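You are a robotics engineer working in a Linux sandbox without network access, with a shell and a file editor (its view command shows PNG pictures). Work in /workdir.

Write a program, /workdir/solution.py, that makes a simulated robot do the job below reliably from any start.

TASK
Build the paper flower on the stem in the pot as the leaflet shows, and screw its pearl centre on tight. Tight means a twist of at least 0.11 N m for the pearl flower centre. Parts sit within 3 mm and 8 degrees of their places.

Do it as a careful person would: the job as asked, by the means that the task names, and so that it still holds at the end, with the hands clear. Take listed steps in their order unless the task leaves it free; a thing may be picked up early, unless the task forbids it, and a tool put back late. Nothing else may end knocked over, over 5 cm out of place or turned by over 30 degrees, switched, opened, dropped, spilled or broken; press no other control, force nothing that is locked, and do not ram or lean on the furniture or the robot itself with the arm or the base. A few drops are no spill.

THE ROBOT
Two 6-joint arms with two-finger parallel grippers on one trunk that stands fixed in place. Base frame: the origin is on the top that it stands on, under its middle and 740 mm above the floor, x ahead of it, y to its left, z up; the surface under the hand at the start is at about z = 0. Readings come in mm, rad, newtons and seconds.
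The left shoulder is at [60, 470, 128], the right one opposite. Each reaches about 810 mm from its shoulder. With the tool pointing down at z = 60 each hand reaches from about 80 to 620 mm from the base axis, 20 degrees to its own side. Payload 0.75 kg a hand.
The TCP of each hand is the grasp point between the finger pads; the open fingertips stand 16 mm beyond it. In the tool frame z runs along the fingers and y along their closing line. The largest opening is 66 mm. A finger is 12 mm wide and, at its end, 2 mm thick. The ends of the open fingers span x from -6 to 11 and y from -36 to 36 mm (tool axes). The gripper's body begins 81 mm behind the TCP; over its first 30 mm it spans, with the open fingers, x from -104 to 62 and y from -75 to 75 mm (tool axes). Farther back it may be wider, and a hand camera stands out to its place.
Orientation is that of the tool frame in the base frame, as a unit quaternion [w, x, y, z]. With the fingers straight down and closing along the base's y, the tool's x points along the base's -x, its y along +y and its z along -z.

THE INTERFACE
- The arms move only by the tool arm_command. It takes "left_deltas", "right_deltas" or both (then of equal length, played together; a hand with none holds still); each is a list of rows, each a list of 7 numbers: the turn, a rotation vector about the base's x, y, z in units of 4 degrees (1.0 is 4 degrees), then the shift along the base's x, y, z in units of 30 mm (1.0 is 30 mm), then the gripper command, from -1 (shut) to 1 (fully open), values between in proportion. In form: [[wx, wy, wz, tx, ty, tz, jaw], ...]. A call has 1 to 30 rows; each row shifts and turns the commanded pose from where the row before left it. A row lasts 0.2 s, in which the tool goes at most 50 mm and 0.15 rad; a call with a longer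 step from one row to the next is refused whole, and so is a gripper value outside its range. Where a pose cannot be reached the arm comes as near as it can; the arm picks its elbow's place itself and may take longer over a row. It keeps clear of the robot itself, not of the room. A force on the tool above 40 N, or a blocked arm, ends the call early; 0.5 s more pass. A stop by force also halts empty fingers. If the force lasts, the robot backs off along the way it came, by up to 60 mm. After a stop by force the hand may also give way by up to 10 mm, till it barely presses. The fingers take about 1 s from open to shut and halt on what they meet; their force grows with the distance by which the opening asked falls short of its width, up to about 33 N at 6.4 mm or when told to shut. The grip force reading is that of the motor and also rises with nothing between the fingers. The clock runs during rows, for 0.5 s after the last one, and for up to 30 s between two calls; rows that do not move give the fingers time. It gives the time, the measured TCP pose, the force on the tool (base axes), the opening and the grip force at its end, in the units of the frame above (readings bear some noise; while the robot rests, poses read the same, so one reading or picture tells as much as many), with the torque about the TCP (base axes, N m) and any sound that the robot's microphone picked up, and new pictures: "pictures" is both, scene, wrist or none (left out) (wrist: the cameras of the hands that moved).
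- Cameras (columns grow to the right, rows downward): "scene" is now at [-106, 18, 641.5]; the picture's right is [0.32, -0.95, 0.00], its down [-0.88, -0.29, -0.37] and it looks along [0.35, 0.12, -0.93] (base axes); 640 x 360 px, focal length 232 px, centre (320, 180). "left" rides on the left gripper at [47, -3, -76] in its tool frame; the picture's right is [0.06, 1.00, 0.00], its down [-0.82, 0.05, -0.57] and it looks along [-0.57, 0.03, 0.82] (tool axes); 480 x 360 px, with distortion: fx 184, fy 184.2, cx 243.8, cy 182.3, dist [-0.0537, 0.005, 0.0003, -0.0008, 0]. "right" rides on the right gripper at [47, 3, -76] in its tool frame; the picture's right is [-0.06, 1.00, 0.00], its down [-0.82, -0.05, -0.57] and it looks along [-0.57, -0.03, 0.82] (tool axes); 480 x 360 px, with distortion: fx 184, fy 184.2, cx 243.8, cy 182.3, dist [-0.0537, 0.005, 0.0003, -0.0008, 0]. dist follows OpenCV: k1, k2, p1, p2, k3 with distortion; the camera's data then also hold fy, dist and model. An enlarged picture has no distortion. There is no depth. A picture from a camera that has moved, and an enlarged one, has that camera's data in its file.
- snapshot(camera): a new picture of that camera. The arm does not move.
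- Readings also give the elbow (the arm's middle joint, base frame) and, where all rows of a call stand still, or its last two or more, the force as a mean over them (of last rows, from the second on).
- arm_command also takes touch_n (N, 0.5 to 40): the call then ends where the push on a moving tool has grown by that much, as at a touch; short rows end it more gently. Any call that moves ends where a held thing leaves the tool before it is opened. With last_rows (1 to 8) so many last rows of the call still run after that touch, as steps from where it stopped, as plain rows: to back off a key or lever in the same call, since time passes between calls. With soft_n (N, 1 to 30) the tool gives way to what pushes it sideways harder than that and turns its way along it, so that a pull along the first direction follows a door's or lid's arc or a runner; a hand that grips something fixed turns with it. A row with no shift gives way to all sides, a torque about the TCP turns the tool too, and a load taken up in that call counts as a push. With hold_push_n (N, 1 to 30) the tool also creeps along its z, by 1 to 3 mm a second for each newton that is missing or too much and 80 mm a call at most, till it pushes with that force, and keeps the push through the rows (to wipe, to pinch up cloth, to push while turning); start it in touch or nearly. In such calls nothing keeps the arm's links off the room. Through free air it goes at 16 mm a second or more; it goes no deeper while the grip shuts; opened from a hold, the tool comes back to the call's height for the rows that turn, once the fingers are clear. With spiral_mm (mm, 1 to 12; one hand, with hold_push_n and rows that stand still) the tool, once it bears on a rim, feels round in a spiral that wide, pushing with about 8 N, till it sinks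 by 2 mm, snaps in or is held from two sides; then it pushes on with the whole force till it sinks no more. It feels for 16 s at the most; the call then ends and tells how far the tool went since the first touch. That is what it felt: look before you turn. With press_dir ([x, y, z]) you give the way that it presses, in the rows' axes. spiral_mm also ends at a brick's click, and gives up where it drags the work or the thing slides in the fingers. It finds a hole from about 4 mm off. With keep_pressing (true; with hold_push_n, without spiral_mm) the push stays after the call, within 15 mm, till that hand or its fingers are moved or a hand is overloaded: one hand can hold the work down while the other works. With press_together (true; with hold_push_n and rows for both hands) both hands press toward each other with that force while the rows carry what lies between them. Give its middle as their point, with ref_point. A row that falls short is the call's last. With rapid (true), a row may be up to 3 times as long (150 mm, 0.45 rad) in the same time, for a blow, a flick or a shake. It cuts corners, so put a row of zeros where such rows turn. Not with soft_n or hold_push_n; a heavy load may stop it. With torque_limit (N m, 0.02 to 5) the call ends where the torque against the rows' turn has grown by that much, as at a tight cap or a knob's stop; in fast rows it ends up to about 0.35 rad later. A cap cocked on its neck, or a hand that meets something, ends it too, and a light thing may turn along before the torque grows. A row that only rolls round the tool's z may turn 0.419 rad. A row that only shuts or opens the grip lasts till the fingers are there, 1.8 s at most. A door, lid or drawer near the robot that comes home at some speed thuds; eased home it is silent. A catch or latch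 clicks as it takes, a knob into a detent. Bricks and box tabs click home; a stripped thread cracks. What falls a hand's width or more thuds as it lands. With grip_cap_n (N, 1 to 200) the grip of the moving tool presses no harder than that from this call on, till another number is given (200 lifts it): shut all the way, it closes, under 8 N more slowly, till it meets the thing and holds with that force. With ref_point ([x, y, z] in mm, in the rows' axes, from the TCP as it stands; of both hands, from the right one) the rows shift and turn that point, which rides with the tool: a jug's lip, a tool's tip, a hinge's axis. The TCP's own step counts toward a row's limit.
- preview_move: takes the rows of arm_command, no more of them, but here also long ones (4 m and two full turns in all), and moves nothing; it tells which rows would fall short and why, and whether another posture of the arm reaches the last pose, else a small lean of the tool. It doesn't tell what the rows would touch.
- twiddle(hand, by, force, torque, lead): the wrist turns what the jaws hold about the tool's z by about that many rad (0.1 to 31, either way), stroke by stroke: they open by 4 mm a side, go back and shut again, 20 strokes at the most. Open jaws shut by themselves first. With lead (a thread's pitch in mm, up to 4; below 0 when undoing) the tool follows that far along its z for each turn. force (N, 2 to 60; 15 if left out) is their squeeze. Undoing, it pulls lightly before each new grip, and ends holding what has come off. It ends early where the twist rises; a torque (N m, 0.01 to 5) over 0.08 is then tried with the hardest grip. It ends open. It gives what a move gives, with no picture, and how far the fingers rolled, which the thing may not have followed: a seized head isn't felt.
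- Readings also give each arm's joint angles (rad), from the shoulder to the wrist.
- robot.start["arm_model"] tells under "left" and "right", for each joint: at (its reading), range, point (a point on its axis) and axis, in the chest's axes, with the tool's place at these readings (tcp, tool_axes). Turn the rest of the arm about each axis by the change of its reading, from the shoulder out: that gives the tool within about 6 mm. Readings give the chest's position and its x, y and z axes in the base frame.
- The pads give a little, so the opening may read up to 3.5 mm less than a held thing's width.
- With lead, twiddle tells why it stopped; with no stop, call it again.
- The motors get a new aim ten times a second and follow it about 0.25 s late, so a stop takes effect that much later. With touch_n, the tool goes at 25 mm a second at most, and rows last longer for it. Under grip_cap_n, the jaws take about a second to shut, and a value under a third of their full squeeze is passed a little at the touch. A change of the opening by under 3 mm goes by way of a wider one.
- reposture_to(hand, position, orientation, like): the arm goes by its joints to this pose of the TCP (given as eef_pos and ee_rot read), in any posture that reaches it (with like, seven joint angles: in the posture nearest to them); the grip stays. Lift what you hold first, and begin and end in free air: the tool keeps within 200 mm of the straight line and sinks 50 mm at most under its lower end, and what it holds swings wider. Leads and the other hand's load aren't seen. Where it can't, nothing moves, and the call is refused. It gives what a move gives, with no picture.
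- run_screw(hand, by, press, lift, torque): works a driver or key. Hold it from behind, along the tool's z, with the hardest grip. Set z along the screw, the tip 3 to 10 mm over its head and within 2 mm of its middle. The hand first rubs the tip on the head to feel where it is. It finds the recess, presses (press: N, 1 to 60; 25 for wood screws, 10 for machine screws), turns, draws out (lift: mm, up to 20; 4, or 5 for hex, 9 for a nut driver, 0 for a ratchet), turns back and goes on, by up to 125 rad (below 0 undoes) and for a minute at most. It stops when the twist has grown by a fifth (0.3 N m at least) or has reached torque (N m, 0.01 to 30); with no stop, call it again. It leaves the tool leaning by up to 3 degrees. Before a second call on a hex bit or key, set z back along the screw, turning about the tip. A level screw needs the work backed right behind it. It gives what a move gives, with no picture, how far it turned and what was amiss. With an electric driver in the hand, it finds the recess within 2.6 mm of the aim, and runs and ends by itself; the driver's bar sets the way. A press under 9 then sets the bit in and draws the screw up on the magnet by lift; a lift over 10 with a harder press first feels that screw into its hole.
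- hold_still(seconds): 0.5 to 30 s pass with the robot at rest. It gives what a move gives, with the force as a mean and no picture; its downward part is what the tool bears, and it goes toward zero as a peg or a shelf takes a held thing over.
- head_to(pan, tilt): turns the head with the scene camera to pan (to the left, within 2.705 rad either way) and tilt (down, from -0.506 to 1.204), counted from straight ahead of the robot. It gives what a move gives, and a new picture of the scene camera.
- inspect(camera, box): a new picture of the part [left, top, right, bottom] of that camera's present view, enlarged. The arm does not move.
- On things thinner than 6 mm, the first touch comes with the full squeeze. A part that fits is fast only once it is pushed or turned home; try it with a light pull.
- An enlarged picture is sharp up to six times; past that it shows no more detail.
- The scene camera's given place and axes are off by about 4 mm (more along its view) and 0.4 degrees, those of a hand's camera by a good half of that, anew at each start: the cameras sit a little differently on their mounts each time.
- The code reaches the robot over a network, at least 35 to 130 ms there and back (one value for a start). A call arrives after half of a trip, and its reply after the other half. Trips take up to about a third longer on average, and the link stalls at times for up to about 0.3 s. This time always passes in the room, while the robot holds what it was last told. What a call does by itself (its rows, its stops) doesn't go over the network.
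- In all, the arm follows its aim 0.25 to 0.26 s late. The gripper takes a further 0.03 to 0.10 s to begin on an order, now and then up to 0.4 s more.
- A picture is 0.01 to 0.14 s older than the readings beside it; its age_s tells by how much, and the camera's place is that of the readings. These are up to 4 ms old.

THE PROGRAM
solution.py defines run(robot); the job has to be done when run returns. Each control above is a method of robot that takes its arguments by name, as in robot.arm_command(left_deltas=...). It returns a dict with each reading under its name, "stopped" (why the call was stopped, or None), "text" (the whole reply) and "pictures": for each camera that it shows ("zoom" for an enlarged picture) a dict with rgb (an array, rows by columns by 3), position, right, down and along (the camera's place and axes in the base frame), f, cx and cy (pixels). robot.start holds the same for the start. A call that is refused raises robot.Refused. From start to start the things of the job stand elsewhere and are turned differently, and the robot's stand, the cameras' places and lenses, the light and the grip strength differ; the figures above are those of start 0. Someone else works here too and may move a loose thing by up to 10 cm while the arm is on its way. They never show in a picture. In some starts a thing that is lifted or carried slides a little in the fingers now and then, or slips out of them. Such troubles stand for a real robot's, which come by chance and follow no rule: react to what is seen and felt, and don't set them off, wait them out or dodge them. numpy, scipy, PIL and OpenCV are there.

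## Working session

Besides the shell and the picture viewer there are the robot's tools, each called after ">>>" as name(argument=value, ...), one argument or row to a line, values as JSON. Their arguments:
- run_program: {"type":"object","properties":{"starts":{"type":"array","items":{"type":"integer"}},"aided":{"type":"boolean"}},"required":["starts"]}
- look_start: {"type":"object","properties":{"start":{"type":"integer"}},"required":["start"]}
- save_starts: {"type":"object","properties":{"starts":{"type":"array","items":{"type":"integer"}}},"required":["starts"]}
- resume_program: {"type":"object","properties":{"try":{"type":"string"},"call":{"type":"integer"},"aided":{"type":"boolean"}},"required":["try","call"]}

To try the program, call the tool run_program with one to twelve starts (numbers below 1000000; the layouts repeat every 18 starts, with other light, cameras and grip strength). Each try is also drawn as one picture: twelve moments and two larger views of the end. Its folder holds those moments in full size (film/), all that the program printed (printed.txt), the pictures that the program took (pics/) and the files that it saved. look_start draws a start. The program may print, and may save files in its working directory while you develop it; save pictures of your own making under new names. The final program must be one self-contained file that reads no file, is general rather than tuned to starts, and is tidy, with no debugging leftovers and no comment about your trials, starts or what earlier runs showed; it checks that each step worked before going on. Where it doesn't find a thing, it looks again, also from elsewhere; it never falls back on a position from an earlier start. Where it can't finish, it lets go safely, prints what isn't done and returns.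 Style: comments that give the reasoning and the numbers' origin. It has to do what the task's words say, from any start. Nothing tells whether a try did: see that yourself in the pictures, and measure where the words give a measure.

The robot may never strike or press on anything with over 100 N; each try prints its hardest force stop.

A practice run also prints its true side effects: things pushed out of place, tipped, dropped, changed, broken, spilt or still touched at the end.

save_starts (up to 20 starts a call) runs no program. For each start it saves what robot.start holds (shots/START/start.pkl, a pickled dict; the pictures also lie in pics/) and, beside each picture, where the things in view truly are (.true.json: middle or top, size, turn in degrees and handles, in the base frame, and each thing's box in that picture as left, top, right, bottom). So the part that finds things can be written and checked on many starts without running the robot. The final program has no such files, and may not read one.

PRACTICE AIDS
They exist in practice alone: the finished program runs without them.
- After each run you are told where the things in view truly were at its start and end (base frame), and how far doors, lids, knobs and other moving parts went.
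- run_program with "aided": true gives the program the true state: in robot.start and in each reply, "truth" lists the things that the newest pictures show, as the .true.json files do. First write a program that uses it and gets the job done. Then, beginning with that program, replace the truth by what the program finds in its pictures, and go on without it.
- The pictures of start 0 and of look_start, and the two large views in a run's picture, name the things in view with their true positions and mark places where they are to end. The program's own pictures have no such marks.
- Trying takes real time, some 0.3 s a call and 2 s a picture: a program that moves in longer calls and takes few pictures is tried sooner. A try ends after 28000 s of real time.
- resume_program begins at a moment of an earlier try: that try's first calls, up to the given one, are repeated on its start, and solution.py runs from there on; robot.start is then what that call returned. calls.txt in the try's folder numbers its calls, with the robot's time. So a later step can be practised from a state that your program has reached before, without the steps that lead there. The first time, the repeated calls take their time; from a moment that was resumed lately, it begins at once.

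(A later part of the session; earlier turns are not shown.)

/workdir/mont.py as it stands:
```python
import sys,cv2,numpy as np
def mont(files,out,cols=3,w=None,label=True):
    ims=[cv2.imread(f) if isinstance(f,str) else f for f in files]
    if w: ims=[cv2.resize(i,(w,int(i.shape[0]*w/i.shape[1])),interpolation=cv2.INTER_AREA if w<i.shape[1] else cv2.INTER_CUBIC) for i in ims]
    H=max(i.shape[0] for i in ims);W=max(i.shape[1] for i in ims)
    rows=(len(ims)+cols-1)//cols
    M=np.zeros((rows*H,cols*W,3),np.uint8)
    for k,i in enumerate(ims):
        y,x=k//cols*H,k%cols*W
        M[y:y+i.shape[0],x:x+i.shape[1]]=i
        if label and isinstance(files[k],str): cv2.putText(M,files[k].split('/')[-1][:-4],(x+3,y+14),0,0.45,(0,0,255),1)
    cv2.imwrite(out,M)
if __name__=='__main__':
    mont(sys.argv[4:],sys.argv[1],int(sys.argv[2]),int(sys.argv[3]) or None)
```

```bash
cd /workdir && cat src/60_job.py
```

```text
# ------------------------------------------------------------------------------------------------
# Taking parts up and setting them down
# ------------------------------------------------------------------------------------------------

PINCH = np.array([2.5, 0, 16])  # the point of the fingers' ends through which a held part's axis runs
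HEADINGS = np.arange(60) * 6 * DEG  # 6 degrees divide the symmetry of every part
HOVER = STEM_TOP + 30  # parts are carried at this height, above all that can be moved
NO_WAY = -999.0  # the merit of a posture that will not do

Grip = namedtuple("Grip", "arm hold")  # hold: the part's pose in tool axes


def hold_of(part, lean, spin):
    """The part's pose in the hand. With a lean of 29 degrees the hand's camera looks down its hole."""
    low_corner = 28.0 if part is SLEEVE else 3.0  # the petals spring from the lowest 2 mm of a hub
    pinch = PINCH if lean else FINGERTIPS  # held straight, the part lies on the axis of the last joint
    return shift(*pinch) @ turn(1, np.pi - lean) @ turn(2, spin) @ shift(z=-low_corner - 4.5 * abs(np.sin(lean)))


def best_of(choices, trouble):
    """Of tuples that begin with a merit, the rest of the best."""
    merit, *choice = max(choices, key=lambda choice: choice[0])
    if merit < NO_WAY / 2:
        raise Setback(trouble)
    return choice


def merits(arm, tools, part, ignore):
    """Millimetres of clearance up to 25, and up to 10 more for room in the joints; under 4 mm will not do."""
    q = arm.joints_for(tools)
    gap = arm.clearance(q, 2 * (part.radius + EASE), NO_LOAD, (*HANDS, *ignore), floor=False)
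    return np.where(gap > 4, np.minimum(gap, 25) + 25 * np.minimum(arm.reserve(q), 0.4) - abs(q[..., 5]) / 2, NO_WAY)


class Handling:
    def __init__(self, robot):
        self.calibration, self.room = Calibration(robot.start), Room()
        self.arms = [Arm(robot, hand, self.calibration, self.room) for hand in HANDS]
        self.eyes = Eyes(robot, self.calibration, self.room)
        self.survey = Survey(self.eyes, self.calibration, self.room)

    def bench_merits(self, arm, part, tools):
        """How well the hand can come down to these poses, with both fingertips level and above the bench."""
        merit = np.min([merits(arm, shift(z=z) @ tools, part, (part,)) for z in (0, 30, 70)], 0)
        corners = apply(tools, list(itertools.product((-2, 9), np.array([-1, 1]) * (part.radius + EASE), [16])))
        lowest = (corners[..., 2] - self.calibration.floor(corners, 1.0)).min(-1)
        return merit + 5 * np.minimum(lowest, 0) - 20 * abs(tools[..., 2, 1])

    def reach(self, part, pose, grip, views=()):
        """Bring the open fingers round the part, and give its pose. There are two looks on the way down,
        at the angle of the grasp, so that what errors are left cancel."""
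        arm, hold = grip
        arm.opening = FULL_OPENING
        arm.travel(arm.joints_for(shift(z=32 if part in self.survey.stack else 70) @ pose @ inverse(hold)))
        for height, radius in ((22, part.span + 20), (0, 30)):
            view = self.eyes.zoom_on(arm.hand, apply(pose, part.middle), radius)
            views = (view, *views)
            if part is PEARL and tilt_of(pose) < FALLEN:
                near = fit = sight_pearl(view, pose, 12)
            else:
                near = recognise(view, part, [pose], 12, [0.03, 0.03, 0.1, 3, 3, 3])
                fit = fit_outline(views, part, near.pose, LOOSE)
            if near.quality < SURE or fit.quality < SURE:
                raise Setback(f"the {part.name} is not where it was")
            pose = fit.pose
            arm.opening = 2 * (part.radius + EASE + height / 2)
            arm.glide(shift(z=height) @ pose @ inverse(hold), 4 + height / 3)
        return pose

    def grasp(self, part, pose, grip):
        arm, hold = grip
        target = apply(pose @ inverse(hold), PINCH)
        arm.feed(PINCH, target + UP, 3)
        arm.settle(PINCH, target, 0.8)
        hold = inverse(arm.tool) @ pose
        hold[1, 3] -= apply(hold, part.middle)[1]  # the fingers centre it
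        arm.held, arm.hold = part, hold
        arm.set_opening(0)
        arm.check_grip()

    def pick(self, part, sighting, grip):
        self.grasp(part, self.reach(part, sighting.pose, grip, [sighting.view]), grip)
        del self.room.things[part]
        grip.arm.rise(HOVER)
        grip.arm.check_grip()

    def free_spots(self, arm, part, hold):
        """Upright poses on even ground, clear of all things and in the head's sight, with their merits."""
        spots = np.array(list(itertools.product(range(130, 500, 40), np.arange(0, 400, 40) * arm.side, [0.0])))
        spots[:, 2] = self.calibration.floor(spots, 20)
        sight_lines = spots[:, None] + unit(self.eyes.wide["scene"].eye - spots)[:, None] * np.arange(0, 300, 30)[:, None]
        clear = self.room.gap(np.insert(sight_lines, 3, part.span, -1), (part, *HANDS)) > 20
        poses = shift(*spots[clear & (spots[:, 2] == self.calibration.floor(spots, -20))].T)
        poses = (poses[:, None] @ turn(2, HEADINGS[::5])).reshape(-1, 4, 4)
        return zip(self.bench_merits(arm, part, poses @ inverse(hold)) - norm(poses[:, :2, 3] - [300, 150 * arm.side], axis=1) / 100, poses)

    def put_down(self, arm):
        part = arm.held
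        pose, = best_of(self.free_spots(arm, part, arm.hold), f"there is no room to put the {part.name} down")
        tool = pose @ inverse(arm.hold)
        arm.travel(arm.joints_for(shift(z=50) @ tool))
        arm.glide(shift(z=10) @ tool, 6)
        arm.feed(PINCH, apply(tool, PINCH) - UP, 3)
        arm.release()
        self.survey.note_part(part, pose)
        arm.rise(120)

    def stand_up(self, part, sighting):
        """A part that lies on its side is taken with the hand leaning halfway, and set down on its end."""
        poses = [sighting.pose] + [sighting.pose @ shift(z=part.height) @ turn(0, np.pi)] * (part is SLEEVE)
        choices = []
        for arm, lean in itertools.product(self.arms, np.array([-60, -45, -30, 35, 48]) * DEG):
            holds = shift(z=-5) @ hold_of(part, lean, HEADINGS)  # the fingertips pass below its middle
            setting = max(merit for merit, _ in self.free_spots(arm, part, holds[0]))
            for pose in poses:
                merit = self.bench_merits(arm, part, pose @ inverse(holds))
                choices.append((merit.max() + setting, Grip(arm, holds[merit.argmax()]), pose))
        grip, pose = best_of(choices, f"no hand can stand the {part.name} up")
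        self.pick(part, sighting._replace(pose=pose), grip)
        self.put_down(grip.arm)

    def sight_held(self, arm):
        """The part's pose in the hand as it is now: it may have slid."""
        arm.rest()
        arm.check_grip()
        part, pose = arm.held, arm.tool @ arm.hold
        view = self.eyes.zoom_on(arm.hand, apply(pose, UP * part.height), part.radius + (8 if part is PEARL else 5))
        hub = sight_pearl(view, pose, 8) if part is PEARL else sight_hub(view, part, pose)
        if hub.quality < 0.45:
            raise Setback(f"the {part.name} has shifted in the fingers")
        arm.hold = inverse(arm.tool) @ hub.pose
        return hub


# ------------------------------------------------------------------------------------------------
# Putting parts on the stem
# ------------------------------------------------------------------------------------------------

# Turn of each ring's first petal from the first leaf, as the leaflet's steps and its view from above show.
TURNS = {CALYX: 59 * DEG, PURPLE: 30 * DEG, PINK: 0.0, WHITE: 0.0}
LEANS = np.array([26, 32, 18, 38]) * DEG  # of the hand against a held part's axis, best first
PEARL_LEANS = np.array([0, -10, -18, -26, -34, -42]) * DEG  # the farther the pot, the more the hand has to lean


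class Threading(Handling):
    def __init__(self, robot):
        super().__init__(robot)
        self.offsets = {hand: np.zeros(3) for hand in HANDS}  # where each hand saw the stem, less where the head did

    def stem_for(self, arm):
        """The foot of the stem's axis, as this hand has to aim for it."""
        return self.survey.pot + self.offsets[arm.hand]

    def yaws_for(self, part):
        if part in TURNS:
            return self.survey.leaf_yaw + TURNS[part] + np.arange(part.fold) * 2 * np.pi / part.fold
        return HEADINGS[::2]

    def tool_for(self, arm, yaw, z):
        """The tool's pose with its part on the stem's axis."""
        return shift(*self.stem_for(arm) + UP * z) @ turn(2, yaw) @ inverse(arm.hold)

    def stem_merits(self, arm, part, holds):
        """For each hold and each yaw that the leaflet allows, how well the arm can thread the part."""
        tools = shift(*self.stem_for(arm)) @ turn(2, self.yaws_for(part)) @ inverse(holds)[..., None, :, :]
        return np.minimum(*(merits(arm, shift(z=z) @ tools, part, (POT, part)) for z in (HOVER, seat_of(part) + 10)))

    def choose_grip(self, part, pose):
        choices = []
        leans, spins = (PEARL_LEANS, HEADINGS[::5]) if part is PEARL else (LEANS, HEADINGS)
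        for arm, lean in itertools.product(self.arms, leans):
            holds = hold_of(part, lean, spins)
            merit = self.bench_merits(arm, part, pose @ inverse(holds)) + self.stem_merits(arm, part, holds).max(1)
            choices.append((merit.max() - (20 if part is PEARL else 50) * abs(lean - leans[0]), Grip(arm, holds[merit.argmax()])))
        return best_of(choices, f"no hand can take the {part.name} to the stem")[0]

    def fetch(self, part):
        """The arm that holds the part, picking it up if need be."""
        for arm in self.arms:
            if arm.held is part:
                return arm
        sighting = self.survey.find_part(part)
        if tilt_of(sighting.pose) > FALLEN:
            self.stand_up(part, sighting)
            self.survey.stand_back()
            sighting = self.survey.find_part(part)
        if tilt_of(sighting.pose) > FALLEN:
            raise Setback(f"the {part.name} does not stand upright")
        grip = self.choose_grip(part, sighting.pose)
        self.pick(part, sighting, grip)
        return grip.arm

    def bring_to_stem(self, arm):
        yaw, = best_of(zip(self.stem_merits(arm, arm.held, arm.hold), self.yaws_for(arm.held)),
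                       f"the {arm.hand} hand does not reach the stem with this hold")
        arm.travel(arm.joints_for(self.tool_for(arm, yaw, HOVER)))
        arm.check_grip()
        return yaw

    def thread_on(self, arm, yaw):
        """Aim through the hole at the stem's end, and feed the part onto it."""
        part = arm.held
        self.sight_held(arm)
        for _ in range(4):
            arm.glide(self.tool_for(arm, yaw, STEM_TOP + 8), 4)
            for tolerance in (1.0, 0.6):
                hub = self.sight_held(arm)
                foot = sight_tip(hub.view, part, hub.pose, self.survey.thread, self.stem_for(arm))
                if foot is None:
                    raise Setback(f"the stem does not show through the {part.name}")
                self.offsets[arm.hand][:2] = (foot - self.survey.pot)[:2]
                arm.settle(arm.hold[:3, 3], foot, tolerance)
            if arm.feed(arm.hold[:3, 3], foot + UP * (STEM_TOP - 9), 7):
                return
        raise Setback(f"the {part.name} does not go onto the stem")

    def let_down(self, arm, yaw):
        """Lead the part down to its seat, or as far as the stem's end stays clear of the hand's camera."""
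        lowest = STEM_TOP + 15 - norm(arm.hold[:3, 3] - self.calibration.mount(arm.hand)[:3, 3])
        arm.glide(self.tool_for(arm, yaw, max(seat_of(arm.held) + 2, lowest)), 6)
        arm.release()
        arm.glide(self.tool_for(arm, yaw, HOVER))

    def misturn(self, part, pose):
        return wrap(yaw_of(pose) - self.yaws_for(part)[0], 2 * np.pi / part.fold)

    def align(self, part, pose):
        """Take the topmost ring again, and turn it as the leaflet shows."""
        yaw, holds = yaw_of(pose) - self.misturn(part, pose), hold_of(part, LEANS[0], HEADINGS)
        tools = np.array([pose, pose @ turn(2, yaw - yaw_of(pose))])[:, None] @ inverse(holds)
        grip, = best_of([(merit, Grip(arm, hold)) for arm in self.arms for merit, hold in zip(
            np.min([merits(arm, shift(z=z) @ tools, part, (POT,)) for z in (0, HOVER - seat_of(part))], (0, 1)), holds)],
            f"no hand can turn the {part.name}")
        pose = self.reach(part, pose, grip)
        self.offsets[grip.arm.hand][:2] = (pose[:3, 3] - self.survey.pot)[:2]
        self.grasp(part, upright(part, pose), grip)
        self.let_down(grip.arm, yaw)

    def sight_stem_end(self, arm, yaw):
        """The pearl has no hole to look through, so the hand looks past it on either side."""
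        foot, views = self.stem_for(arm), []
        over = arm.joints_for(self.tool_for(arm, yaw, HOVER))
        for swing in (-0.05, 0.05):  # only the turret moves, so the two places are known well
            arm.free_move([over + np.eye(6)[0] * swing])
            arm.rest()
            views.append(self.eyes.zoom_on(arm.hand, foot + Thread.middle, 18))
        hub = triangulate(views, foot + UP * seat_of(PEARL), STAMENS.radius, 8)
        tip = triangulate(views, hub.pose[:3, 3] + UP * (STEM_TOP - seat_of(PEARL)), 3.1, 2)
        if hub.quality < 0.35 or tip.quality < SURE:
            raise Setback("the stem's end is not where it was")
        self.offsets[arm.hand] = tip.pose[:3, 3] - UP * STEM_TOP - self.survey.pot

    def start_pearl(self, arm, yaw):
        """In its hole, the stem's end goes 4 mm deep before the thread begins."""
        for _ in range(4):
            self.sight_stem_end(arm, yaw)
            self.sight_held(arm)
            arm.glide(self.tool_for(arm, yaw, STEM_TOP + 20))
            arm.glide(self.tool_for(arm, yaw, STEM_TOP + 7), 4)
            arm.settle(arm.hold[:3, 3], self.stem_for(arm), 0.5)
            arm.feed(arm.hold[:3, 3], self.stem_for(arm) + UP * (STEM_TOP - 7), 5)
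            if (arm.tool @ arm.hold)[2, 3] - self.stem_for(arm)[2] < STEM_TOP - 2.2:
                return
            arm.glide(self.tool_for(arm, yaw, HOVER))
        raise Setback("the pearl does not go onto the stem")
```

```bash
cd /workdir && cat src/70_screw.py src/80_job.py dev/rec.py dev/trace.py dev/res.py dev/full.py lib.py
```

```text
# ------------------------------------------------------------------------------------------------
# Screwing the pearl on
# ------------------------------------------------------------------------------------------------

# A way to turn: the step between two checks, the press (N), and the twist (N m) at which it ends. It also ends
# when the pot turns along. Once the pearl is seated, the twist grows by 0.011 N m a degree. The pot alone spins from
# about 0.14 N m on; pressed down with 9 N, from about 0.3. Either end of TIGHTEN thus lies well above the 0.11 asked for.
Way = namedtuple("Way", "step press twist")
RUN_DOWN = Way(14 * DEG, 3.0, 0.08)
TIGHTEN = Way(4 * DEG, 9.0, 0.2)

Wrench = namedtuple("Wrench", "grip yaw swing")  # its strokes run from yaw + swing to yaw - swing


def arc(arm, tool, centre, angles):
    """Postures in which the tool is turned clockwise by these angles about the plumb line through centre."""
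    return arm.joints_for(shift(*centre) @ turn(2, -angles) @ shift(*-centre) @ tool)


def room_to_turn(arm, tool, centre, sense=1, bend=0.3):
    """How far the tool can be so turned, with the elbow bent by that much at least."""
    angles = np.arange(120) * 3 * DEG
    q = arc(arm, tool, centre, sense * angles)
    free = ((arm.clearance(q, 2 * (PEARL.radius + EASE), NO_LOAD, (POT, *HANDS)) > 10)
            & (arm.reserve(q) > 0.04) & (q[:, 2] - arm.chain.crank > bend))
    free[1:] &= abs(np.diff(q, axis=0)).max(1) < 1
    return angles[max(free.argmin() - 1, 0)]


class Screwing(Threading):
    def __init__(self, robot):
        super().__init__(robot)
        self.frictions = {hand: [0.04] * 9 for hand in HANDS}  # torques (N m) of the last joint while the pearl ran free

    def choose_wrench(self, centre):
        """Long strokes count, and a hand that leans little. A nearly straight elbow steers badly."""
        choices = []
        for arm, lean in itertools.product(self.arms, PEARL_LEANS):
            hold, (x, y, _) = hold_of(PEARL, lean, 0), centre - arm.chain.shoulder
            tool = shift(*centre) @ turn(2, np.arctan2(y, x)) @ inverse(hold)
            back, ahead = (room_to_turn(arm, tool, centre, sense, 0.55) for sense in (-1, 1))
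            merit = back + ahead - 2 * abs(lean) + min(merits(arm, shift(z=32) @ tool, PEARL, (POT,)), 0)
            wrench = Wrench(Grip(arm, hold), np.arctan2(y, x) + (back - ahead) / 2, (back + ahead) / 2)
            choices.append((merit if back + ahead > 60 * DEG else NO_WAY, wrench))
        return best_of(choices, "no hand can turn the pearl")[0]

    def turn_back(self, wrench, pose):
        """Swing the open hand back round the pearl, by a whole number of its twelve flats. Gives the pearl's pose."""
        (arm, hold), centre = wrench.grip, pose[:3, 3]
        angle = (wrench.swing - wrap(yaw_of(pose) - wrench.yaw)) // (30 * DEG) * 30 * DEG
        pose = pose @ turn(2, angle)
        arm.free_move(arc(arm, pose @ inverse(hold), centre, np.linspace(angle, 0, int(abs(angle) / 0.12) + 3)[1:]))
        arm.rest()
        sighting = sight_pearl(self.eyes.zoom_on(arm.hand, centre + UP * 12, 24), pose, 9)
        if sighting.quality < SURE:
            raise Setback("the pearl is not where it was")
        pose[:3, 3] = upright(PEARL, sighting.pose)[:3, 3]
        return pose

    def twist_felt(self, arm, count):
        """The least that the twist on the pearl can be, by the last joint's torque beyond its friction. A reading
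        scatters by 0.02 N m. A leaning hand also feels its share of the 0.35 N m with which the pads may cant the pearl."""
        torques, lean = [arm.roll_torque], np.pi - tilt_of(arm.tool)
        for _ in range(count - 1):
            arm.play([arm.aim])
            torques.append(arm.roll_torque)
        return np.mean(torques) - max(np.median(self.frictions[arm.hand]), 0.02) - 0.35 * np.sin(lean)

    def stroke(self, arm, angle, way, watch):
        """Turn the held pearl clockwise by up to that angle, bearing down on it. With watch, that goes in steps,
        while the head looks whether the leaves turn along. Gives the angle at which it was stopped, or None."""
        point, tool, leaf_yaw = arm.hold[:3, 3], arm.tool, self.survey.leaf_yaw
        angles = np.linspace(0, angle, int(angle / min(way.step, 5 * DEG)) + 2)
        if norm(point[:2]) < 2 and tilt_of(tool) > 176 * DEG:  # the last joint alone does it
            path = arm.q + np.outer(angles, np.eye(6)[5]) * arm.chain.sense
        else:
            path = arc(arm, tool, apply(tool, point), angles)
        path -= np.array([arm.rates(point, q)[:, 2] for q in path]) * way.press / STIFFNESS
        for steps in np.array_split(range(len(path)), int(angle / way.step) * watch + 1):
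            if arm.follow(path[steps])["stopped"]:
                raise Setback("the hand was stopped while it turned the pearl")
            arm.check_grip()
            if watch:
                self.survey.sight_leaves()
                if (leaf_yaw - self.survey.leaf_yaw > 3 * DEG
                        or self.twist_felt(arm, 1) > way.twist - 0.03 and self.twist_felt(arm, 5) > way.twist):
                    return angles[steps[-1]]
                if way is RUN_DOWN:
                    self.frictions[arm.hand].append(arm.roll_torque)
                    leaf_yaw += (self.survey.leaf_yaw - leaf_yaw) / 4  # a slow creep is no sign of the seat
        return None

    def screw_on(self):
        """The thread (M8, 1.25 mm a turn) takes about six turns."""
        centre = self.survey.pot + UP * (seat_of(PEARL) + 7)
        wrench, way = self.choose_wrench(centre), RUN_DOWN
        arm = wrench.grip.arm
        pose = upright(PEARL, self.reach(PEARL, shift(*centre + self.offsets[arm.hand]) @ turn(2, wrench.yaw), wrench.grip))
        for _ in range(60):
            pose = self.turn_back(wrench, pose)
            self.grasp(PEARL, pose, wrench.grip)
            angle = wrench.swing + wrap(yaw_of(pose) - wrench.yaw)
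            gap = pose[2, 3] - self.stem_for(arm)[2] - seat_of(PEARL)
            stop = self.stroke(arm, angle, way, watch=gap - 1.25 * angle / (2 * np.pi) < 2 or way is TIGHTEN)
            pose = pose @ turn(2, yaw_of(arm.tool @ arm.hold) - yaw_of(pose))
            arm.rest()
            arm.release()
            if stop is not None and way is TIGHTEN and stop < 50 * DEG:
                return
            way = RUN_DOWN if stop is None else TIGHTEN
        raise Setback("the pearl does not get tight")


# ------------------------------------------------------------------------------------------------
# The job
# ------------------------------------------------------------------------------------------------

class Job(Screwing):
    def __init__(self, robot):
        super().__init__(robot)
        self.troubles = (Setback, robot.Refused)

    def put_on(self, part):
        """One step of the leaflet. It can be begun again from wherever a setback has left it."""
        survey = self.survey
        if part not in survey.stack:
            arm = self.fetch(part)
            yaw = self.bring_to_stem(arm)
            if part is PEARL:
                self.start_pearl(arm, yaw)
                survey.stack.append(part)
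                angle = room_to_turn(arm, arm.tool, (arm.tool @ arm.hold)[:3, 3])
                self.stroke(arm, angle, RUN_DOWN, watch=False)  # the thread takes hold before the fingers let go
            else:
                self.thread_on(arm, yaw)
                survey.stack.append(part)
                self.let_down(arm, yaw)
        for _ in range(3):
            self.withdraw()
            pose = survey.check_stack()
            if part not in TURNS or abs(self.misturn(part, pose)) < 3 * DEG:
                break
            self.align(part, pose)

    def withdraw(self):
        """Let go of all but a part that is being carried, and clear the head's view."""
        for arm in self.arms:
            if arm.held and (arm.held in self.survey.stack or not arm.grips):
                arm.rest()
                arm.release()
            arm.rise(STEM_TOP + 70)
        self.survey.stand_back()

    def persist(self, step, *arguments):
        """After a setback, look at everything anew and try again; every second time with a fresh grip."""
        for attempt in range(6):
            try:
                if attempt:
                    self.withdraw()
                    if self.survey.pot is not None:
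                        self.survey.take_stock()
                for arm in self.arms:
                    if arm.held and attempt % 2 == 0:
                        self.put_down(arm)
                        self.survey.stand_back()
                return step(*arguments)
            except self.troubles as trouble:
                print(f"Setback: {trouble}.")
        raise Setback("six attempts have failed")

    def build(self):
        self.persist(self.survey.calibrate)
        self.persist(self.survey.take_stock)
        for part in PARTS:
            self.persist(self.put_on, part)
        self.persist(self.screw_on)
        self.persist(self.withdraw)


def run(robot):
    job = Job(robot)
    try:
        job.build()
    except Setback as trouble:
        print(trouble)
import pickle as _pk, threading as _th, time as _tm, os as _os, sys as _sys, faulthandler as _fh
class Rec:
    """development only: logs every call; kills the try when it hangs"""
    def __init__(s,robot,limit=900):
        s._r=robot; s.start=robot.start; s.Refused=robot.Refused; s.f=open('log.pkl','wb'); s.n=0; s.t0=_tm.time(); s.limit=limit
        s._log('start',{},robot.start)
    def _log(s,name,kw,r):
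        _fh.dump_traceback_later(150,exit=True,file=_sys.__stderr__)
        if _tm.time()-s.t0>s.limit: print('WATCHDOG',flush=True); _os._exit(3)
        d={k:v for k,v in r.items() if k!='pictures'}; d['wall']=_tm.time()-s.t0
        d['pictures']={c:{a:b for a,b in p.items() if a!='rgb'} for c,p in r.get('pictures',{}).items()}
        _pk.dump((name,kw,d),s.f); s.f.flush(); s.last=r
    def __getattr__(s,name):
        fn=getattr(s._r,name)
        def w(**kw):
            r=fn(**kw); s.n+=1; s._log(name,kw,r); return r
        return w


# ---- development tracing ----
np.set_printoptions(precision=1,suppress=True,linewidth=200)
_TF=open('trace.txt','w');_R=[None];_N=[0]
def tr(*a):
    r=_R[0];_TF.write(f"[{r.n} {r.last.get('clock',0):.0f}s] "+' '.join(str(x) for x in a)+'\n');_TF.flush()
def _nm(s): return getattr(s,'name',type(s).__name__)
def _ps(p): return f"{p[:3,3]} ax{p[:2,2]/DEG} tilt {tilt_of(p)/DEG:.1f} yaw {yaw_of(p)/DEG:.1f}"
def _draw(v,shape,pose):
    im=(255*(v.rgb/255)**.8)[...,::-1].astype(np.uint8).copy()
    for l in outline_of(shape,pose,v):
        for p in np.clip(v.project(apply(pose,l.points)),-999,1999): cv2.circle(im,tuple(int(x) for x in np.round(p*16)),16,(0,0,255),-1,cv2.LINE_AA,4)
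    _N[0]+=1;f=f'o{_N[0]:03d}';cv2.imwrite(f+'.jpg',im);return f
_fit,_rec,_in=fit_outline,recognise,[0]
def fit_outline(views,shape,*a,**k):
    s=_fit(views,shape,*a,**k)
    if not _in[0]: tr('  fit',len(views),views[0].camera,_nm(shape),f'q{s.quality:.2f}',_ps(s.pose),_draw(views[0],shape,s.pose))
    return s
def recognise(view,shape,*a,**k):
    _in[0]=1;s=_rec(view,shape,*a,**k);_in[0]=0
    if _sys._getframe(2).f_code.co_name=='stroke' and s.quality>.35: return s
    tr('  rec',view.camera,_nm(shape),f'q{s.quality:.2f}',_ps(s.pose),_draw(view,shape,s.pose));return s
def _wrap(cls,name,post=None,pre=None):
    f=getattr(cls,name,None)
    if f is None: return
    def w(self,*a,**k):
        if pre: pre(self,*a,**k)
        r=f(self,*a,**k)
        if post: tr(name,post(self,r,*a,**k))
        return r
    setattr(cls,name,w)
def _hs(h): return f"{h[:3,3]} lean {np.arctan2(h[0,2],-h[2,2])/DEG:.1f} side {h[1,2]/DEG:.1f} spin {np.arctan2(h[1,0],h[1,1])/DEG:.1f}"
_si=Setback.__init__
def _sinit(s,*a): _si(s,*a);tr('SETBACK',*a)
Setback.__init__=_sinit
_wrap(Arm,'settle',lambda s,r,p,t,*a:f"miss {apply(s.tool,p)-t}")
_wrap(Arm,'glide',lambda s,r,t,*a,**k:f"{s.hand} to {t[:3,3]} miss {(s.tool-t)[:3,3]} F{_R[0].last.get(s.hand+'_force')}")
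_wrap(Arm,'set_opening',lambda s,r,o,*a,**k:f"{o} -> {s.width} {_R[0].last[s.hand+'_grip_force']}N")
_wrap(Job,'choose_grip',lambda s,g,p,*a,**k:f"{p.name} {g.arm.hand} {_hs(g.hold)}" if g else None)
_wrap(Job,'sight_held',lambda s,h,arm,*a,**k:f"q{h.quality:.2f} "+_hs(arm.hold)+f" o{_N[0]:03d}")
_NG=[]
def _ng(s,p,st): _NG.append(np.r_[apply(s.tool,p),-s.strain[1]*STIFFNESS[1]/s.rates(p,s.q)[1,2]])
_wrap(Arm,'nudge',None,_ng)
_wrap(Arm,'feed',lambda s,r,p,t,*a,**k:f"{r} "+' '.join('%.1f,%.1f,%.0f/%.0f'%tuple(x-np.r_[t[:2],STEM_TOP,0]) for x in _NG+[np.r_[apply(s.tool,p),0]]),lambda *a,**k:_NG.clear())
class _Hub:
    def __init__(s,p,extra=[]): s.p=p;s.extra=extra
    def lines(s,eye): return [rim(s.p.radius,s.p.height-.6,40,0,0),rim(HOLE,s.p.height-.6,10,0,0),rim(HOLE,0,30,0,0)]+s.extra
_sh,_st=sight_hub,sight_tip
def sight_hub(v,p,pose):
    s=_sh(v,p,pose);_draw(v,_Hub(p),s.pose)
    if s.quality<.5: tr('  hub',f'q{s.quality:.2f} o{_N[0]:03d}')
    return s
def sight_tip(v,p,pose,th,foot):
    f=_st(v,p,pose,th,foot)
    if f is not None:
        _N[0]-=1;_draw(v,_Hub(p,[Line(apply(inverse(pose),f+circle(3.8,196.4,12)),0,0,0)]),pose);tr('  tip',f,'moved',f-foot,'hub-tip',pose[:3,3]-f-UP*STEM_TOP)
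    return f
def save(job,tag):
    c,s=job.calibration,job.survey;ix=lambda p:-1 if p is POT else PARTS.index(p)
    _pk.dump(dict(start={k:v for k,v in _R[0].start.items()},x=c.x,boards=c.boards,greys=c.greys,tips=c.fingertips,boxes=job.room.boxes,leaflet=job.room.leaflet,things={ix(p):v for p,v in job.room.things.items()},
      stack=len(s.stack),places={ix(p):v for p,v in s.places.items()},pot=s.pot,yaw=s.leaf_yaw,notes=job.offsets,arms=[(a.q,a.aim,a.opening,a.width) for a in job.arms],read=job.eyes.wide['scene'].read),open(f'state_{tag}.pkl','wb'))
    tr('STATE',tag,'call',_R[0].n)
def restore(robot,f):
    d=_pk.load(open(f,'rb'));robot.start=d['start'];job=Job(robot);c,s=job.calibration,job.survey;th=PARTS+(POT,)
    c.x,c.boards,c.greys,c.fingertips,job.room.boxes,job.room.leaflet,s.pot,s.leaf_yaw,job.offsets=[d[k] for k in'x boards greys tips boxes leaflet pot yaw notes'.split()]
    job.room.things.update({th[i]:v for i,v in d['things'].items()});s.places.update({th[i]:v for i,v in d['places'].items()});s.stack+=PARTS[:d['stack']]
    for a,v in zip(job.arms,d['arms']): a.q,a.aim,a.opening,a.width=v;a.aim_weight=20
    job.eyes.wide['scene'].read=d['read'];return job
_tri=triangulate
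class _Ci:
    def __init__(s,r): s.r=r
    def lines(s,eye): return [rim(s.r,0,20,0,0)]
def triangulate(vs,c,r,reach):
    s=_tri(vs,c,r,reach);tr('  tri',r,f'q{s.quality:.2f}',s.pose[:3,3],*[_draw(v,_Ci(r),s.pose) for v in vs]);return s
_sp=sight_pearl
def sight_pearl(v,pose,*a,**k):
    _in[0]=1;s=_sp(v,pose,*a,**k);_in[0]=0;tr('  pearl',f'q{s.quality:.2f}',_ps(s.pose),'moved',(s.pose-pose)[:3,3],_draw(v,PEARL,s.pose));return s
def T(job,tag,cam='scene'):
    job.eyes.zoom_on(cam,job.survey.pot+UP*195,40)
    tr('TRUTH',tag,'; '.join(f"{t['name'].split()[0]} {t['centre'][:2] if t['name'][:2] in('we','pe') else ''} z{t['foot_top_z'][0]} y{t['yaw']:.0f} t{t['tilt']}" for t in _R[0].last['truth'] if t['name'].split()[0] in('pearl','yellow','weighted','small','pink','large')))
def txt(r): return [l for l in r['text'].split('\n') if not l.startswith(('left','chest','head','right','clock'))]

_TW=[]
_tf=Job.twist_felt
def _tfw(s,arm,n):
    v=_tf(s,arm,n);_TW.append('%.0f/%.1f'%(100*arm.roll_torque,s.survey.leaf_yaw/DEG) if n==1 else '(%.0f)'%(100*v));_CP.append((arm.tool@arm.hold)[:3,3]);return v
Job.twist_felt=_tfw;_CP=[]
def _pre(s,arm,*a,**k): _TW.clear();_CP[:]=[(arm.tool@arm.hold)[:3,3]];_pre.y=yaw_of(arm.tool@arm.hold)
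_pre.tot=0
def _post(s,r,arm,an,w,*a,**k):
    _CP.append((arm.tool@arm.hold)[:3,3]);r=r and round(r/DEG)
    d=((_pre.y-yaw_of(arm.tool@arm.hold))/DEG+10)%360-10;_pre.tot+=d;c=np.array(_CP)-_CP[0]
    return f"{arm.hand} p{w.press} {r} {d:.0f} tot {_pre.tot:.0f} lo{c.min(0)} hi{c.max(0)} fr {np.median(s.frictions[arm.hand]):.3f} w{arm.width} "+' '.join(_TW)
_wrap(Job,'stroke',_post,_pre)
_wrap(Job,'choose_wrench',lambda s,r,c,*a:f"{r[0].arm.hand} {_hs(r[0].hold)} back {(r[2]-r[1])/DEG:.0f}")
def _truth(): return '; '.join(f"{t['name'].split()[0][:4]}{t['centre'][:2] if t['name'][:2] in('we','pe') else ''} z{t['foot_top_z'][0]:.0f} y{t['yaw']:.0f} t{t['tilt']}" for t in _LT if t['name'].split()[0] in('pearl','weighted','small','pink','large'))
_LT=[];_zm=Eyes.zoom
def _zoom(s,*a): v=_zm(s,*a);_LT[:]=_R[0].last.get('truth',[]);return v
Eyes.zoom=_zoom
_wrap(Job,'turn_back',lambda s,r,*a:_truth())
_wrap(Job,'screw_on',lambda s,r,*a:(s.eyes.zoom_on('scene',s.survey.pot+UP*150,120),_truth())[1])
_wrap(Job,'grasp',lambda s,r,p,po,g:_hs(g.arm.hold)+f' w{g.arm.width}')
_po=Job.persist
def _pers(s,step,*a):
    if step.__name__ in('put_on','screw_on'): save(s,len(s.survey.stack))
    return _po(s,step,*a)
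Job.persist=_pers
_run=run
def run(robot):
    robot=_R[0]=Rec(robot,2500);job=restore(robot,STATE)
    job.survey.calibrate=lambda:0;job.survey.take_stock()
    for part in PARTS[len(job.survey.stack):UPTO]: job.persist(job.put_on,part)
    if UPTO>8: job.persist(job.screw_on);job.persist(job.withdraw)
def run(robot):
    robot=_R[0]=Rec(robot,4000);_run(robot)
import pickle,glob,sys,json,time,os
for _f in sorted(glob.glob('/workdir/src/*.py')): exec(compile(open(_f).read(),_f,'exec'))
from mont import mont
np.set_printoptions(precision=2,suppress=True,linewidth=170)
def rundir(n):
    a=str(n).split('.');return glob.glob(f'/workdir/runs/{int(a[0]):03d}_start'+(a[1] if len(a)>1 else '*'))[0]
class Pic(dict):
    def __missing__(s,k):
        if k=='rgb': return cv2.imread(s['file'])[...,::-1].copy()
        raise KeyError(k)
def load(n):
    d=rundir(n);f=open(d+'/log.pkl','rb');L=[]
    while True:
        try:L.append(pickle.load(f))
        except Exception:break
    for c in('scene','left','right','zoom'):
        fs=sorted(glob.glob(d+f'/pics/*_{c}.png'),key=lambda x:int(os.path.basename(x).split('_')[0]));rs=[(kw,r) for _,kw,r in L if c in r['pictures']]
        if len(fs)!=len(rs): fs=fs[-len(rs):] if len(fs)>len(rs) else [None]*(len(rs)-len(fs))+fs
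        for f,(kw,r) in zip(fs,rs): r['pictures'][c]=Pic(r['pictures'][c],file=f,camera=kw.get('camera','scene') if c=='zoom' else c)
    return L
def truth(L):
    T={}
    for x in L:
        for t in x[2].get('truth',[]):T.setdefault(t['name'],t)
    return T
def calib(n,step=1,force=False):
    L=load(n);cal=Calibration(L[0][2]);fn=f'/workdir/dev/cal_{n}.pkl'
    if os.path.exists(fn) and not force: cal.x,cal.boards,cal.covariance=pickle.load(open(fn,'rb'));return cal
    v=View([r for k,_,r in L if k=='head_to'][0]['pictures']['scene'],'scene',cal);cal.find_boards(v);cal.add(v)
    for h in HANDS:
        for r in [r for k,kw,r in L[1:] if h in r['pictures']][::step]: cal.add(View(r['pictures'][h],h,cal))
    pickle.dump((cal.x,cal.boards,cal.covariance),open(fn,'wb'));return cal
def views(L,cal,kind='zoom'): return [View(r['pictures'][kind],r['pictures'][kind]['camera'],cal) for k,kw,r in L if kind in r['pictures']]
def bgr(v,g=1): return (255*(np.clip(v.rgb if hasattr(v,'rgb') else v,0,255)/255)**g)[...,::-1].astype(np.uint8).copy()
def dots(im,px,col=(0,0,255),r=1,k=1):
    for p in np.reshape(px,(-1,2)): cv2.circle(im,tuple(int(x) for x in np.round(((p+.5)*k-.5)*16)),int(r*16),col,-1,cv2.LINE_AA,4)
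    return im
def filepic(f): return Pic(json.load(open(f[:-4]+'.json')),file=f)
def loadrun(n):
    L=load(n);cal=Calibration(L[0][2]);cal.x,cal.boards,cal.covariance,index=pickle.load(open(rundir(n)+'/cal.pkl','rb'))[:4]
    for cam in ('scene','left','right'):
        for v in views(L,cal,cam)[:10]:
            px=v.project(apply(np.array(cal.board_poses()),np.r_[circle(60,0,40),circle(110,0,80)]));c=sample(blur(v.rgb,1.5),px[v.inside(px,3)]);c=c[c.max(1)>0.5*np.percentile(v.rgb,70)]
            cal.greys[cam]+=list(c/c.mean(1,keepdims=True))
    return L,cal,index
NAMES=dict(zip(['green paper leaf pair','green stem sleeve','teal paper calyx','large purple petal ring','pink petal ring','small white petal ring','yellow stamen ring','pearl flower centre'],PARTS))
def show(v,p,pose,g=.8,col=(0,0,255),im=None):
    return dots(bgr(v,g) if im is None else im,v.project(apply(pose,np.concatenate([l.points for l in p.lines(apply(inverse(pose),v.eye))]))),col,r=1.2)
def loadstate(n):
    L=load(n);cal=Calibration(L[0][2]);d=pickle.load(open(sorted(glob.glob(rundir(n)+'/state_*.pkl'))[0],'rb'))
    cal.x,cal.boards,cal.greys,cal.fingertips=d['x'],d['boards'],d['greys'],d['tips'];return L,cal
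def hs(h): return f"{h[:3,3]} lean {np.arctan2(h[0,2],-h[2,2])/DEG:.1f} side {h[1,2]/DEG:.1f} spin {np.arctan2(h[1,0],h[1,1])/DEG:.1f}"
def resumed(n,base):
    L=load(n);d=pickle.load(open(sorted(glob.glob(rundir(base)+'/state_*.pkl'))[-1],'rb'));cal=Calibration(d['start'])
    cal.x,cal.boards,cal.greys,cal.fingertips=d['x'],d['boards'],d['greys'],d['tips'];return L,cal
def zooms(L,cal,cam=None):
    return [(View(r['pictures']['zoom'],kw['camera'],cal),{t['name'].split()[0]:t for t in r.get('truth',[])},r['pictures']['zoom']['file']) for k,kw,r in L if k=='inspect' and cam in(None,kw['camera'])]
```

```bash
cd /workdir; grep -E "tri|SETB|choose" runs/030_start2/trace.txt | cut -c1-200
```

```text
[5 0s] choose_grip pearl left [ 4.7  0.  20.5] lean -26.0 side 0.0 spin -150.0
[11 0s] SETBACK the pearl is not where it was
[24 0s] choose_grip pearl left [ 4.7  0.  20.5] lean -26.0 side 0.0 spin 180.0
[40 0s]   tri 12.0 q0.76 [398.7   6.7 186.6] o014 o015
[40 0s]   tri 3.1 q0.50 [398.4   6.4 198.3] o016 o017
[40 0s] SETBACK the stem's end is not where it was
[63 0s] choose_grip pearl left [ 4.7  0.  20.5] lean -26.0 side 0.0 spin 0.0
[80 0s]   tri 12.0 q0.75 [398.3   6.8 187.2] o023 o024
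[80 0s]   tri 3.1 q0.47 [397.3   7.9 199.7] o025 o026
[80 0s] SETBACK the stem's end is not where it was
[92 0s]   tri 12.0 q0.76 [398.4   7.1 187.5] o029 o030
[92 0s]   tri 3.1 q0.53 [398.    6.9 199.5] o031 o032
[92 0s] SETBACK the stem's end is not where it was
[113 0s] choose_grip pearl left [ 4.7  0.  20.5] lean -26.0 side 0.0 spin 0.0
[130 0s]   tri 12.0 q0.76 [398.5   6.8 186.9] o038 o039
[130 0s]   tri 3.1 q0.52 [398.    6.6 198.8] o040 o041
[130 0s] SETBACK the stem's end is not where it was
[142 0s]   tri 12.0 q0.77 [398.8   6.4 186.4] o044 o045
[142 0s]   tri 3.1 q0.56 [398.3   6.4 198.7] o046 o047
[169 0s] choose_wrench left [ 5.6  0.  20.6] lean -34.0 side 0.0 spin 0.0 back 114
[569 1180s] SETBACK the pearl is not in the fingers
[576 0s] choose_wrench left [ 5.6  0.  20.6] lean -34.0 side 0.0 spin 0.0 back 107
```

```bash
cd /workdir && grep -E "stroke|grasp|turn_back|pearl q|SETB|screw_on" runs/030_start2/trace.txt | tail -48 | cut -c1-330
```

```text
[308 0s] stroke left p3.0 None 120 tot 1309 lo[-0.1 -0.9 -0.6] hi[1.7 0.  1.1] fr 0.024 w26.0 -3/33.3 1/33.3 -7/33.3 -11/33.3 0/33.1 2/33.3 5/33.3 5/33.1 2/33.1
[313 0s]   pearl q0.95 [397.2   6.8 189.9] ax[1.4 0.4] tilt 1.5 yaw 3.9 moved [-0.4  0.  -0.3] o065
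[313 0s] turn_back weig[398.0, 8.0] z0 y117 t0; larg z139 y4 t0; pink z151 y154 t0; smal z163 y-37 t0; pear[398.0, 8.0] z190 y110 t0
[321 953s] grasp [ 5.7 -0.1 21.9] lean -33.1 side 0.6 spin -0.2 w26.0
[339 0s] stroke left p3.0 None 120 tot 1429 lo[-0.4 -1.2 -0.5] hi[0.4 0.  0.8] fr 0.014 w26.0 0/33.1 5/33.1 3/33.1 -5/32.9 2/33.3 -3/32.9 -4/32.3 -2/32.9 -2/33.1
[344 0s]   pearl q0.90 [397.8   6.7 189.6] ax[1.2 0.4] tilt 1.2 yaw 4.2 moved [ 0.2 -0.2 -0.3] o066
[344 0s] turn_back weig[399.0, 8.0] z0 y117 t0; larg z139 y4 t0; pink z151 y154 t0; smal z163 y-37 t0; pear[399.0, 8.0] z189 y-9 t0
[350 981s] grasp [ 2.2 -0.2 15.6] lean -32.8 side 1.6 spin -0.2 w26.3
[368 0s] stroke left p3.0 None 120 tot 1548 lo[-0.3 -0.8 -0.4] hi[1.1 0.2 0.4] fr 0.008 w26.0 6/33.0 -0/33.0 1/32.2 -1/32.2 2/32.6 5/32.1 0/32.1 1/32.7 2/32.9
[373 0s]   pearl q0.96 [397.9   6.9 189. ] ax[1.3 0.4] tilt 1.4 yaw 5.5 moved [-0.2  0.2 -0.5] o067
[373 0s] turn_back weig[399.0, 8.0] z0 y117 t0; larg z139 y4 t0; pink z151 y154 t0; smal z163 y-37 t0; pear[399.0, 8.0] z189 y-129 t0
[376 1007s] grasp [ 1.8 -0.2 16.1] lean -32.6 side 1.6 spin -0.2 w26.0
[394 0s] stroke left p3.0 None 120 tot 1668 lo[-0.9 -1.  -0.7] hi[0.6 0.  0.8] fr 0.008 w26.0 1/32.3 4/32.1 -4/32.6 -2/32.3 1/31.8 0/31.9 2/32.5 1/31.8 14/32.4
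[399 0s]   pearl q0.95 [398.3   7.2 188.7] ax[1.2 0.3] tilt 1.2 yaw 7.7 moved [ 0.   0.1 -0.3] o068
[399 0s] turn_back weig[399.0, 8.0] z0 y116 t0; larg z139 y3 t0; pink z151 y153 t0; smal z163 y-38 t0; pear[399.0, 8.0] z189 y112 t0
[403 1033s] grasp [ 2.5 -0.2 17.1] lean -32.9 side 1.5 spin 0.3 w26.3
[421 0s] stroke left p3.0 None 120 tot 1788 lo[-0.3 -1.  -1.5] hi[1. 0. 0.] fr 0.006 w26.0 1/31.2 9/35.9 -2/31.9 -5/31.9 -8/31.1 -0/32.1 -4/31.9 0/31.9 11/32.3
[426 0s]   pearl q0.95 [398.6   7.3 188.4] ax[1.3 0.5] tilt 1.4 yaw 4.8 moved [ 0.   0.1 -0.3] o069
[426 0s] turn_back weig[399.0, 9.0] z0 y116 t0; larg z139 y3 t0; pink z151 y153 t0; smal z163 y-38 t0; pear[399.0, 9.0] z188 y-9 t0
[431 1060s] grasp [ 6.7 -0.1 23.3] lean -33.1 side 0.9 spin -0.2 w26.0
[449 0s] stroke left p3.0 None 120 tot 1908 lo[-0.5 -0.9 -1. ] hi[1.  0.1 0.3] fr 0.005 w26.0 -1/31.3 4/31.7 1/31.6 -2/35.7 -0/31.9 0/31.9 -1/31.2 -4/32.3 0/31.1
[454 0s]   pearl q0.93 [399.2   7.1 187.9] ax[1.3 0.6] tilt 1.4 yaw 4.6 moved [ 0.3 -0.3 -0.5] o070
[454 0s] turn_back weig[400.0, 9.0] z0 y115 t0; larg z139 y2 t0; pink z151 y152 t0; smal z163 y-39 t0; pear[400.0, 9.0] z188 y-129 t0
[458 1087s] grasp [ 6.6 -0.1 22.7] lean -33.6 side 0.7 spin 0.1 w26.0
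[476 0s] stroke left p3.0 None 120 tot 2028 lo[-0.1 -1.2 -1.2] hi[1.4 0.  0.3] fr 0.005 w26.0 -2/30.0 6/32.4 2/32.3 -1/32.3 1/30.8 -2/30.6 -0/30.7 -1/30.7 3/30.7
[481 0s]   pearl q0.94 [399.2   7.6 187.6] ax[1.2 0.5] tilt 1.2 yaw 5.5 moved [-0.3  0.3 -0.3] o071
[481 0s] turn_back weig[400.0, 9.0] z0 y114 t0; larg z139 y2 t0; pink z151 y152 t0; smal z163 y-39 t0; pear[400.0, 9.0] z187 y111 t0
[487 1115s] grasp [ 2.9 -0.2 17.9] lean -32.3 side 1.4 spin -0.3 w26.3
[505 0s] stroke left p3.0 None 120 tot 2148 lo[ 0.  -1.3 -0.8] hi[2.3 0.  0.4] fr 0.005 w26.0 0/30.6 8/31.3 5/30.9 -0/31.6 2/31.6 -4/29.5 0/31.7 4/30.8 6/28.9
[510 0s]   pearl q0.93 [400.4   7.9 187. ] ax[1.3 0.5] tilt 1.4 yaw 5.2 moved [ 0.9  0.2 -0.5] o072
[510 0s] turn_back weig[401.0, 9.0] z0 y113 t0; larg z139 y0 t0; pink z151 y150 t0; smal z163 y-42 t0; pear[401.0, 9.0] z187 y-9 t0
[515 1143s] grasp [ 4.8 -0.2 18.9] lean -33.7 side 1.3 spin -0.3 w26.3
[517 0s] stroke left p3.0 10 10 tot 2158 lo[0. 0. 0.] hi[3.  0.2 0.4] fr 0.005 w26.3 
[522 0s]   pearl q0.93 [402.7   9.  187.5] ax[0.8 0.5] tilt 0.9 yaw -4.7 moved [2.  1.  0.5] o073
[522 0s] turn_back weig[404.0, 11.0] z0 y110 t0; larg z139 y-3 t0; pink z151 y147 t0; smal z163 y-45 t0; pear[404.0, 11.0] z187 y-19 t0
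[530 1157s] grasp [ 4.  -0.2 18.9] lean -33.2 side 1.4 spin 0.0 w26.3
[569 1180s] SETBACK the pearl is not in the fingers
[578 0s]   pearl q0.92 [412.9   5.9 187.5] ax[1.4 0.6] tilt 1.5 yaw -60.0 moved [-1.   0.4 -8.1] o086
[581 0s]   pearl q0.96 [413.5   6.  186.5] ax[ 0.4 -0.9] tilt 0.9 yaw -50.3 moved [ 0.6  0.  -1.1] o087
[586 0s]   pearl q0.91 [412.7   6.  186.9] ax[ 1.  -0.4] tilt 1.1 yaw -21.6 moved [-0.9  0.2  0.5] o088
[586 0s] turn_back weig[414.0, 8.0] z0 y90 t0; larg z139 y-23 t0; pink z151 y127 t0; smal z163 y-65 t0; pear[414.0, 7.0] z187 y-67 t0
[588 1205s] grasp [ 5.3 -0.  21.4] lean -33.9 side 0.2 spin -0.3 w26.0
[594 0s] stroke left p3.0 38 38 tot 2195 lo[-1.2  0.  -0.1] hi[4.6 5.3 0.4] fr 0.005 w24.1 19/8.2 -1/7.3
[599 0s]   pearl q0.90 [420.1   4.4 187. ] ax[ 1.2 -0.4] tilt 1.3 yaw -33.7 moved [ 7.1 -1.5  0.1] o089
[599 0s] turn_back weig[421.0, 6.0] z0 y77 t0; larg z139 y-36 t0; pink z151 y113 t0; smal z163 y-78 t0; pear[421.0, 6.0] z187 y-80 t0
[604 1220s] grasp [ 9.8 -0.2 26.5] lean -36.3 side 1.7 spin 0.8 w26.0
[616 0s] stroke left p9.0 24 23 tot 2218 lo[-1.1 -0.  -6. ] hi[0.9 2.3 0.2] fr 0.005 w26.6 4/-5.6 5/-5.6 24/-5.6 26/-5.7 19/-7.2
[619 0s] screw_on weig[423.0, 7.0] z0 y73 t0; larg z139 y-40 t0; pink z151 y109 t0; smal z163 y-82 t0; pear[423.0, 7.0] z187 y-85 t0
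```

```bash
cd /workdir && d=runs/030_start2; ./py mont.py /tmp/a.png 4 400 $d/o016.jpg $d/o017.jpg $d/o025.jpg $d/o026.jpg $d/o031.jpg $d/o032.jpg $d/o046.jpg $d/o047.jpg; sed -n '/^\[530/,/^\[576/p' $d/trace.txt | cut -c1-200
```

```text
[530 1157s] set_opening 0 -> 26.3 29.6N
[530 1157s] grasp [ 4.  -0.2 18.9] lean -33.2 side 1.4 spin 0.0 w26.3
[550 0s]   rec scene Covered q0.15 [401.9   7.7  71. ] ax[0. 0.] tilt 0.0 yaw 25.7 o074
[552 0s]   rec scene Covered q0.13 [401.5   7.5  71. ] ax[ 0. -0.] tilt 0.0 yaw 25.7 o075
[554 0s]   rec scene Covered q0.13 [401.3   7.4  71. ] ax[ 0. -0.] tilt 0.0 yaw 25.7 o076
[556 0s]   rec scene Covered q0.11 [401.3   7.4  71. ] ax[ 0. -0.] tilt 0.0 yaw 25.6 o077
[558 0s]   rec scene Covered q0.11 [401.3   7.5  71. ] ax[ 0. -0.] tilt 0.0 yaw 25.9 o078
[560 0s]   rec scene Covered q0.10 [401.3   7.4  71. ] ax[ 0. -0.] tilt 0.0 yaw 25.5 o079
[562 0s]   rec scene Covered q0.10 [401.3   7.4  71. ] ax[ 0. -0.] tilt 0.0 yaw 25.5 o080
[564 0s]   rec scene Covered q0.11 [401.3   7.5  71. ] ax[ 0. -0.] tilt 0.0 yaw 25.9 o081
[566 0s]   rec scene Covered q0.11 [401.3   7.5  71. ] ax[ 0. -0.] tilt 0.0 yaw 26.0 o082
[568 0s]   rec scene Covered q0.11 [401.3   7.5  71. ] ax[ 0. -0.] tilt 0.0 yaw 26.0 o083
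[569 1180s] SETBACK the pearl is not in the fingers
[571 1182s] set_opening 39.0 -> 38.9 0.0N
[575 0s]   rec scene Covered q0.70 [414.8   4.8 138.2] ax[ 0.3 -0.1] tilt 0.3 yaw 37.1 o084
[576 0s]   rec scene Covered q0.50 [413.2   4.6  71. ] ax[0. 0.] tilt 0.0 yaw 8.3 o085
```

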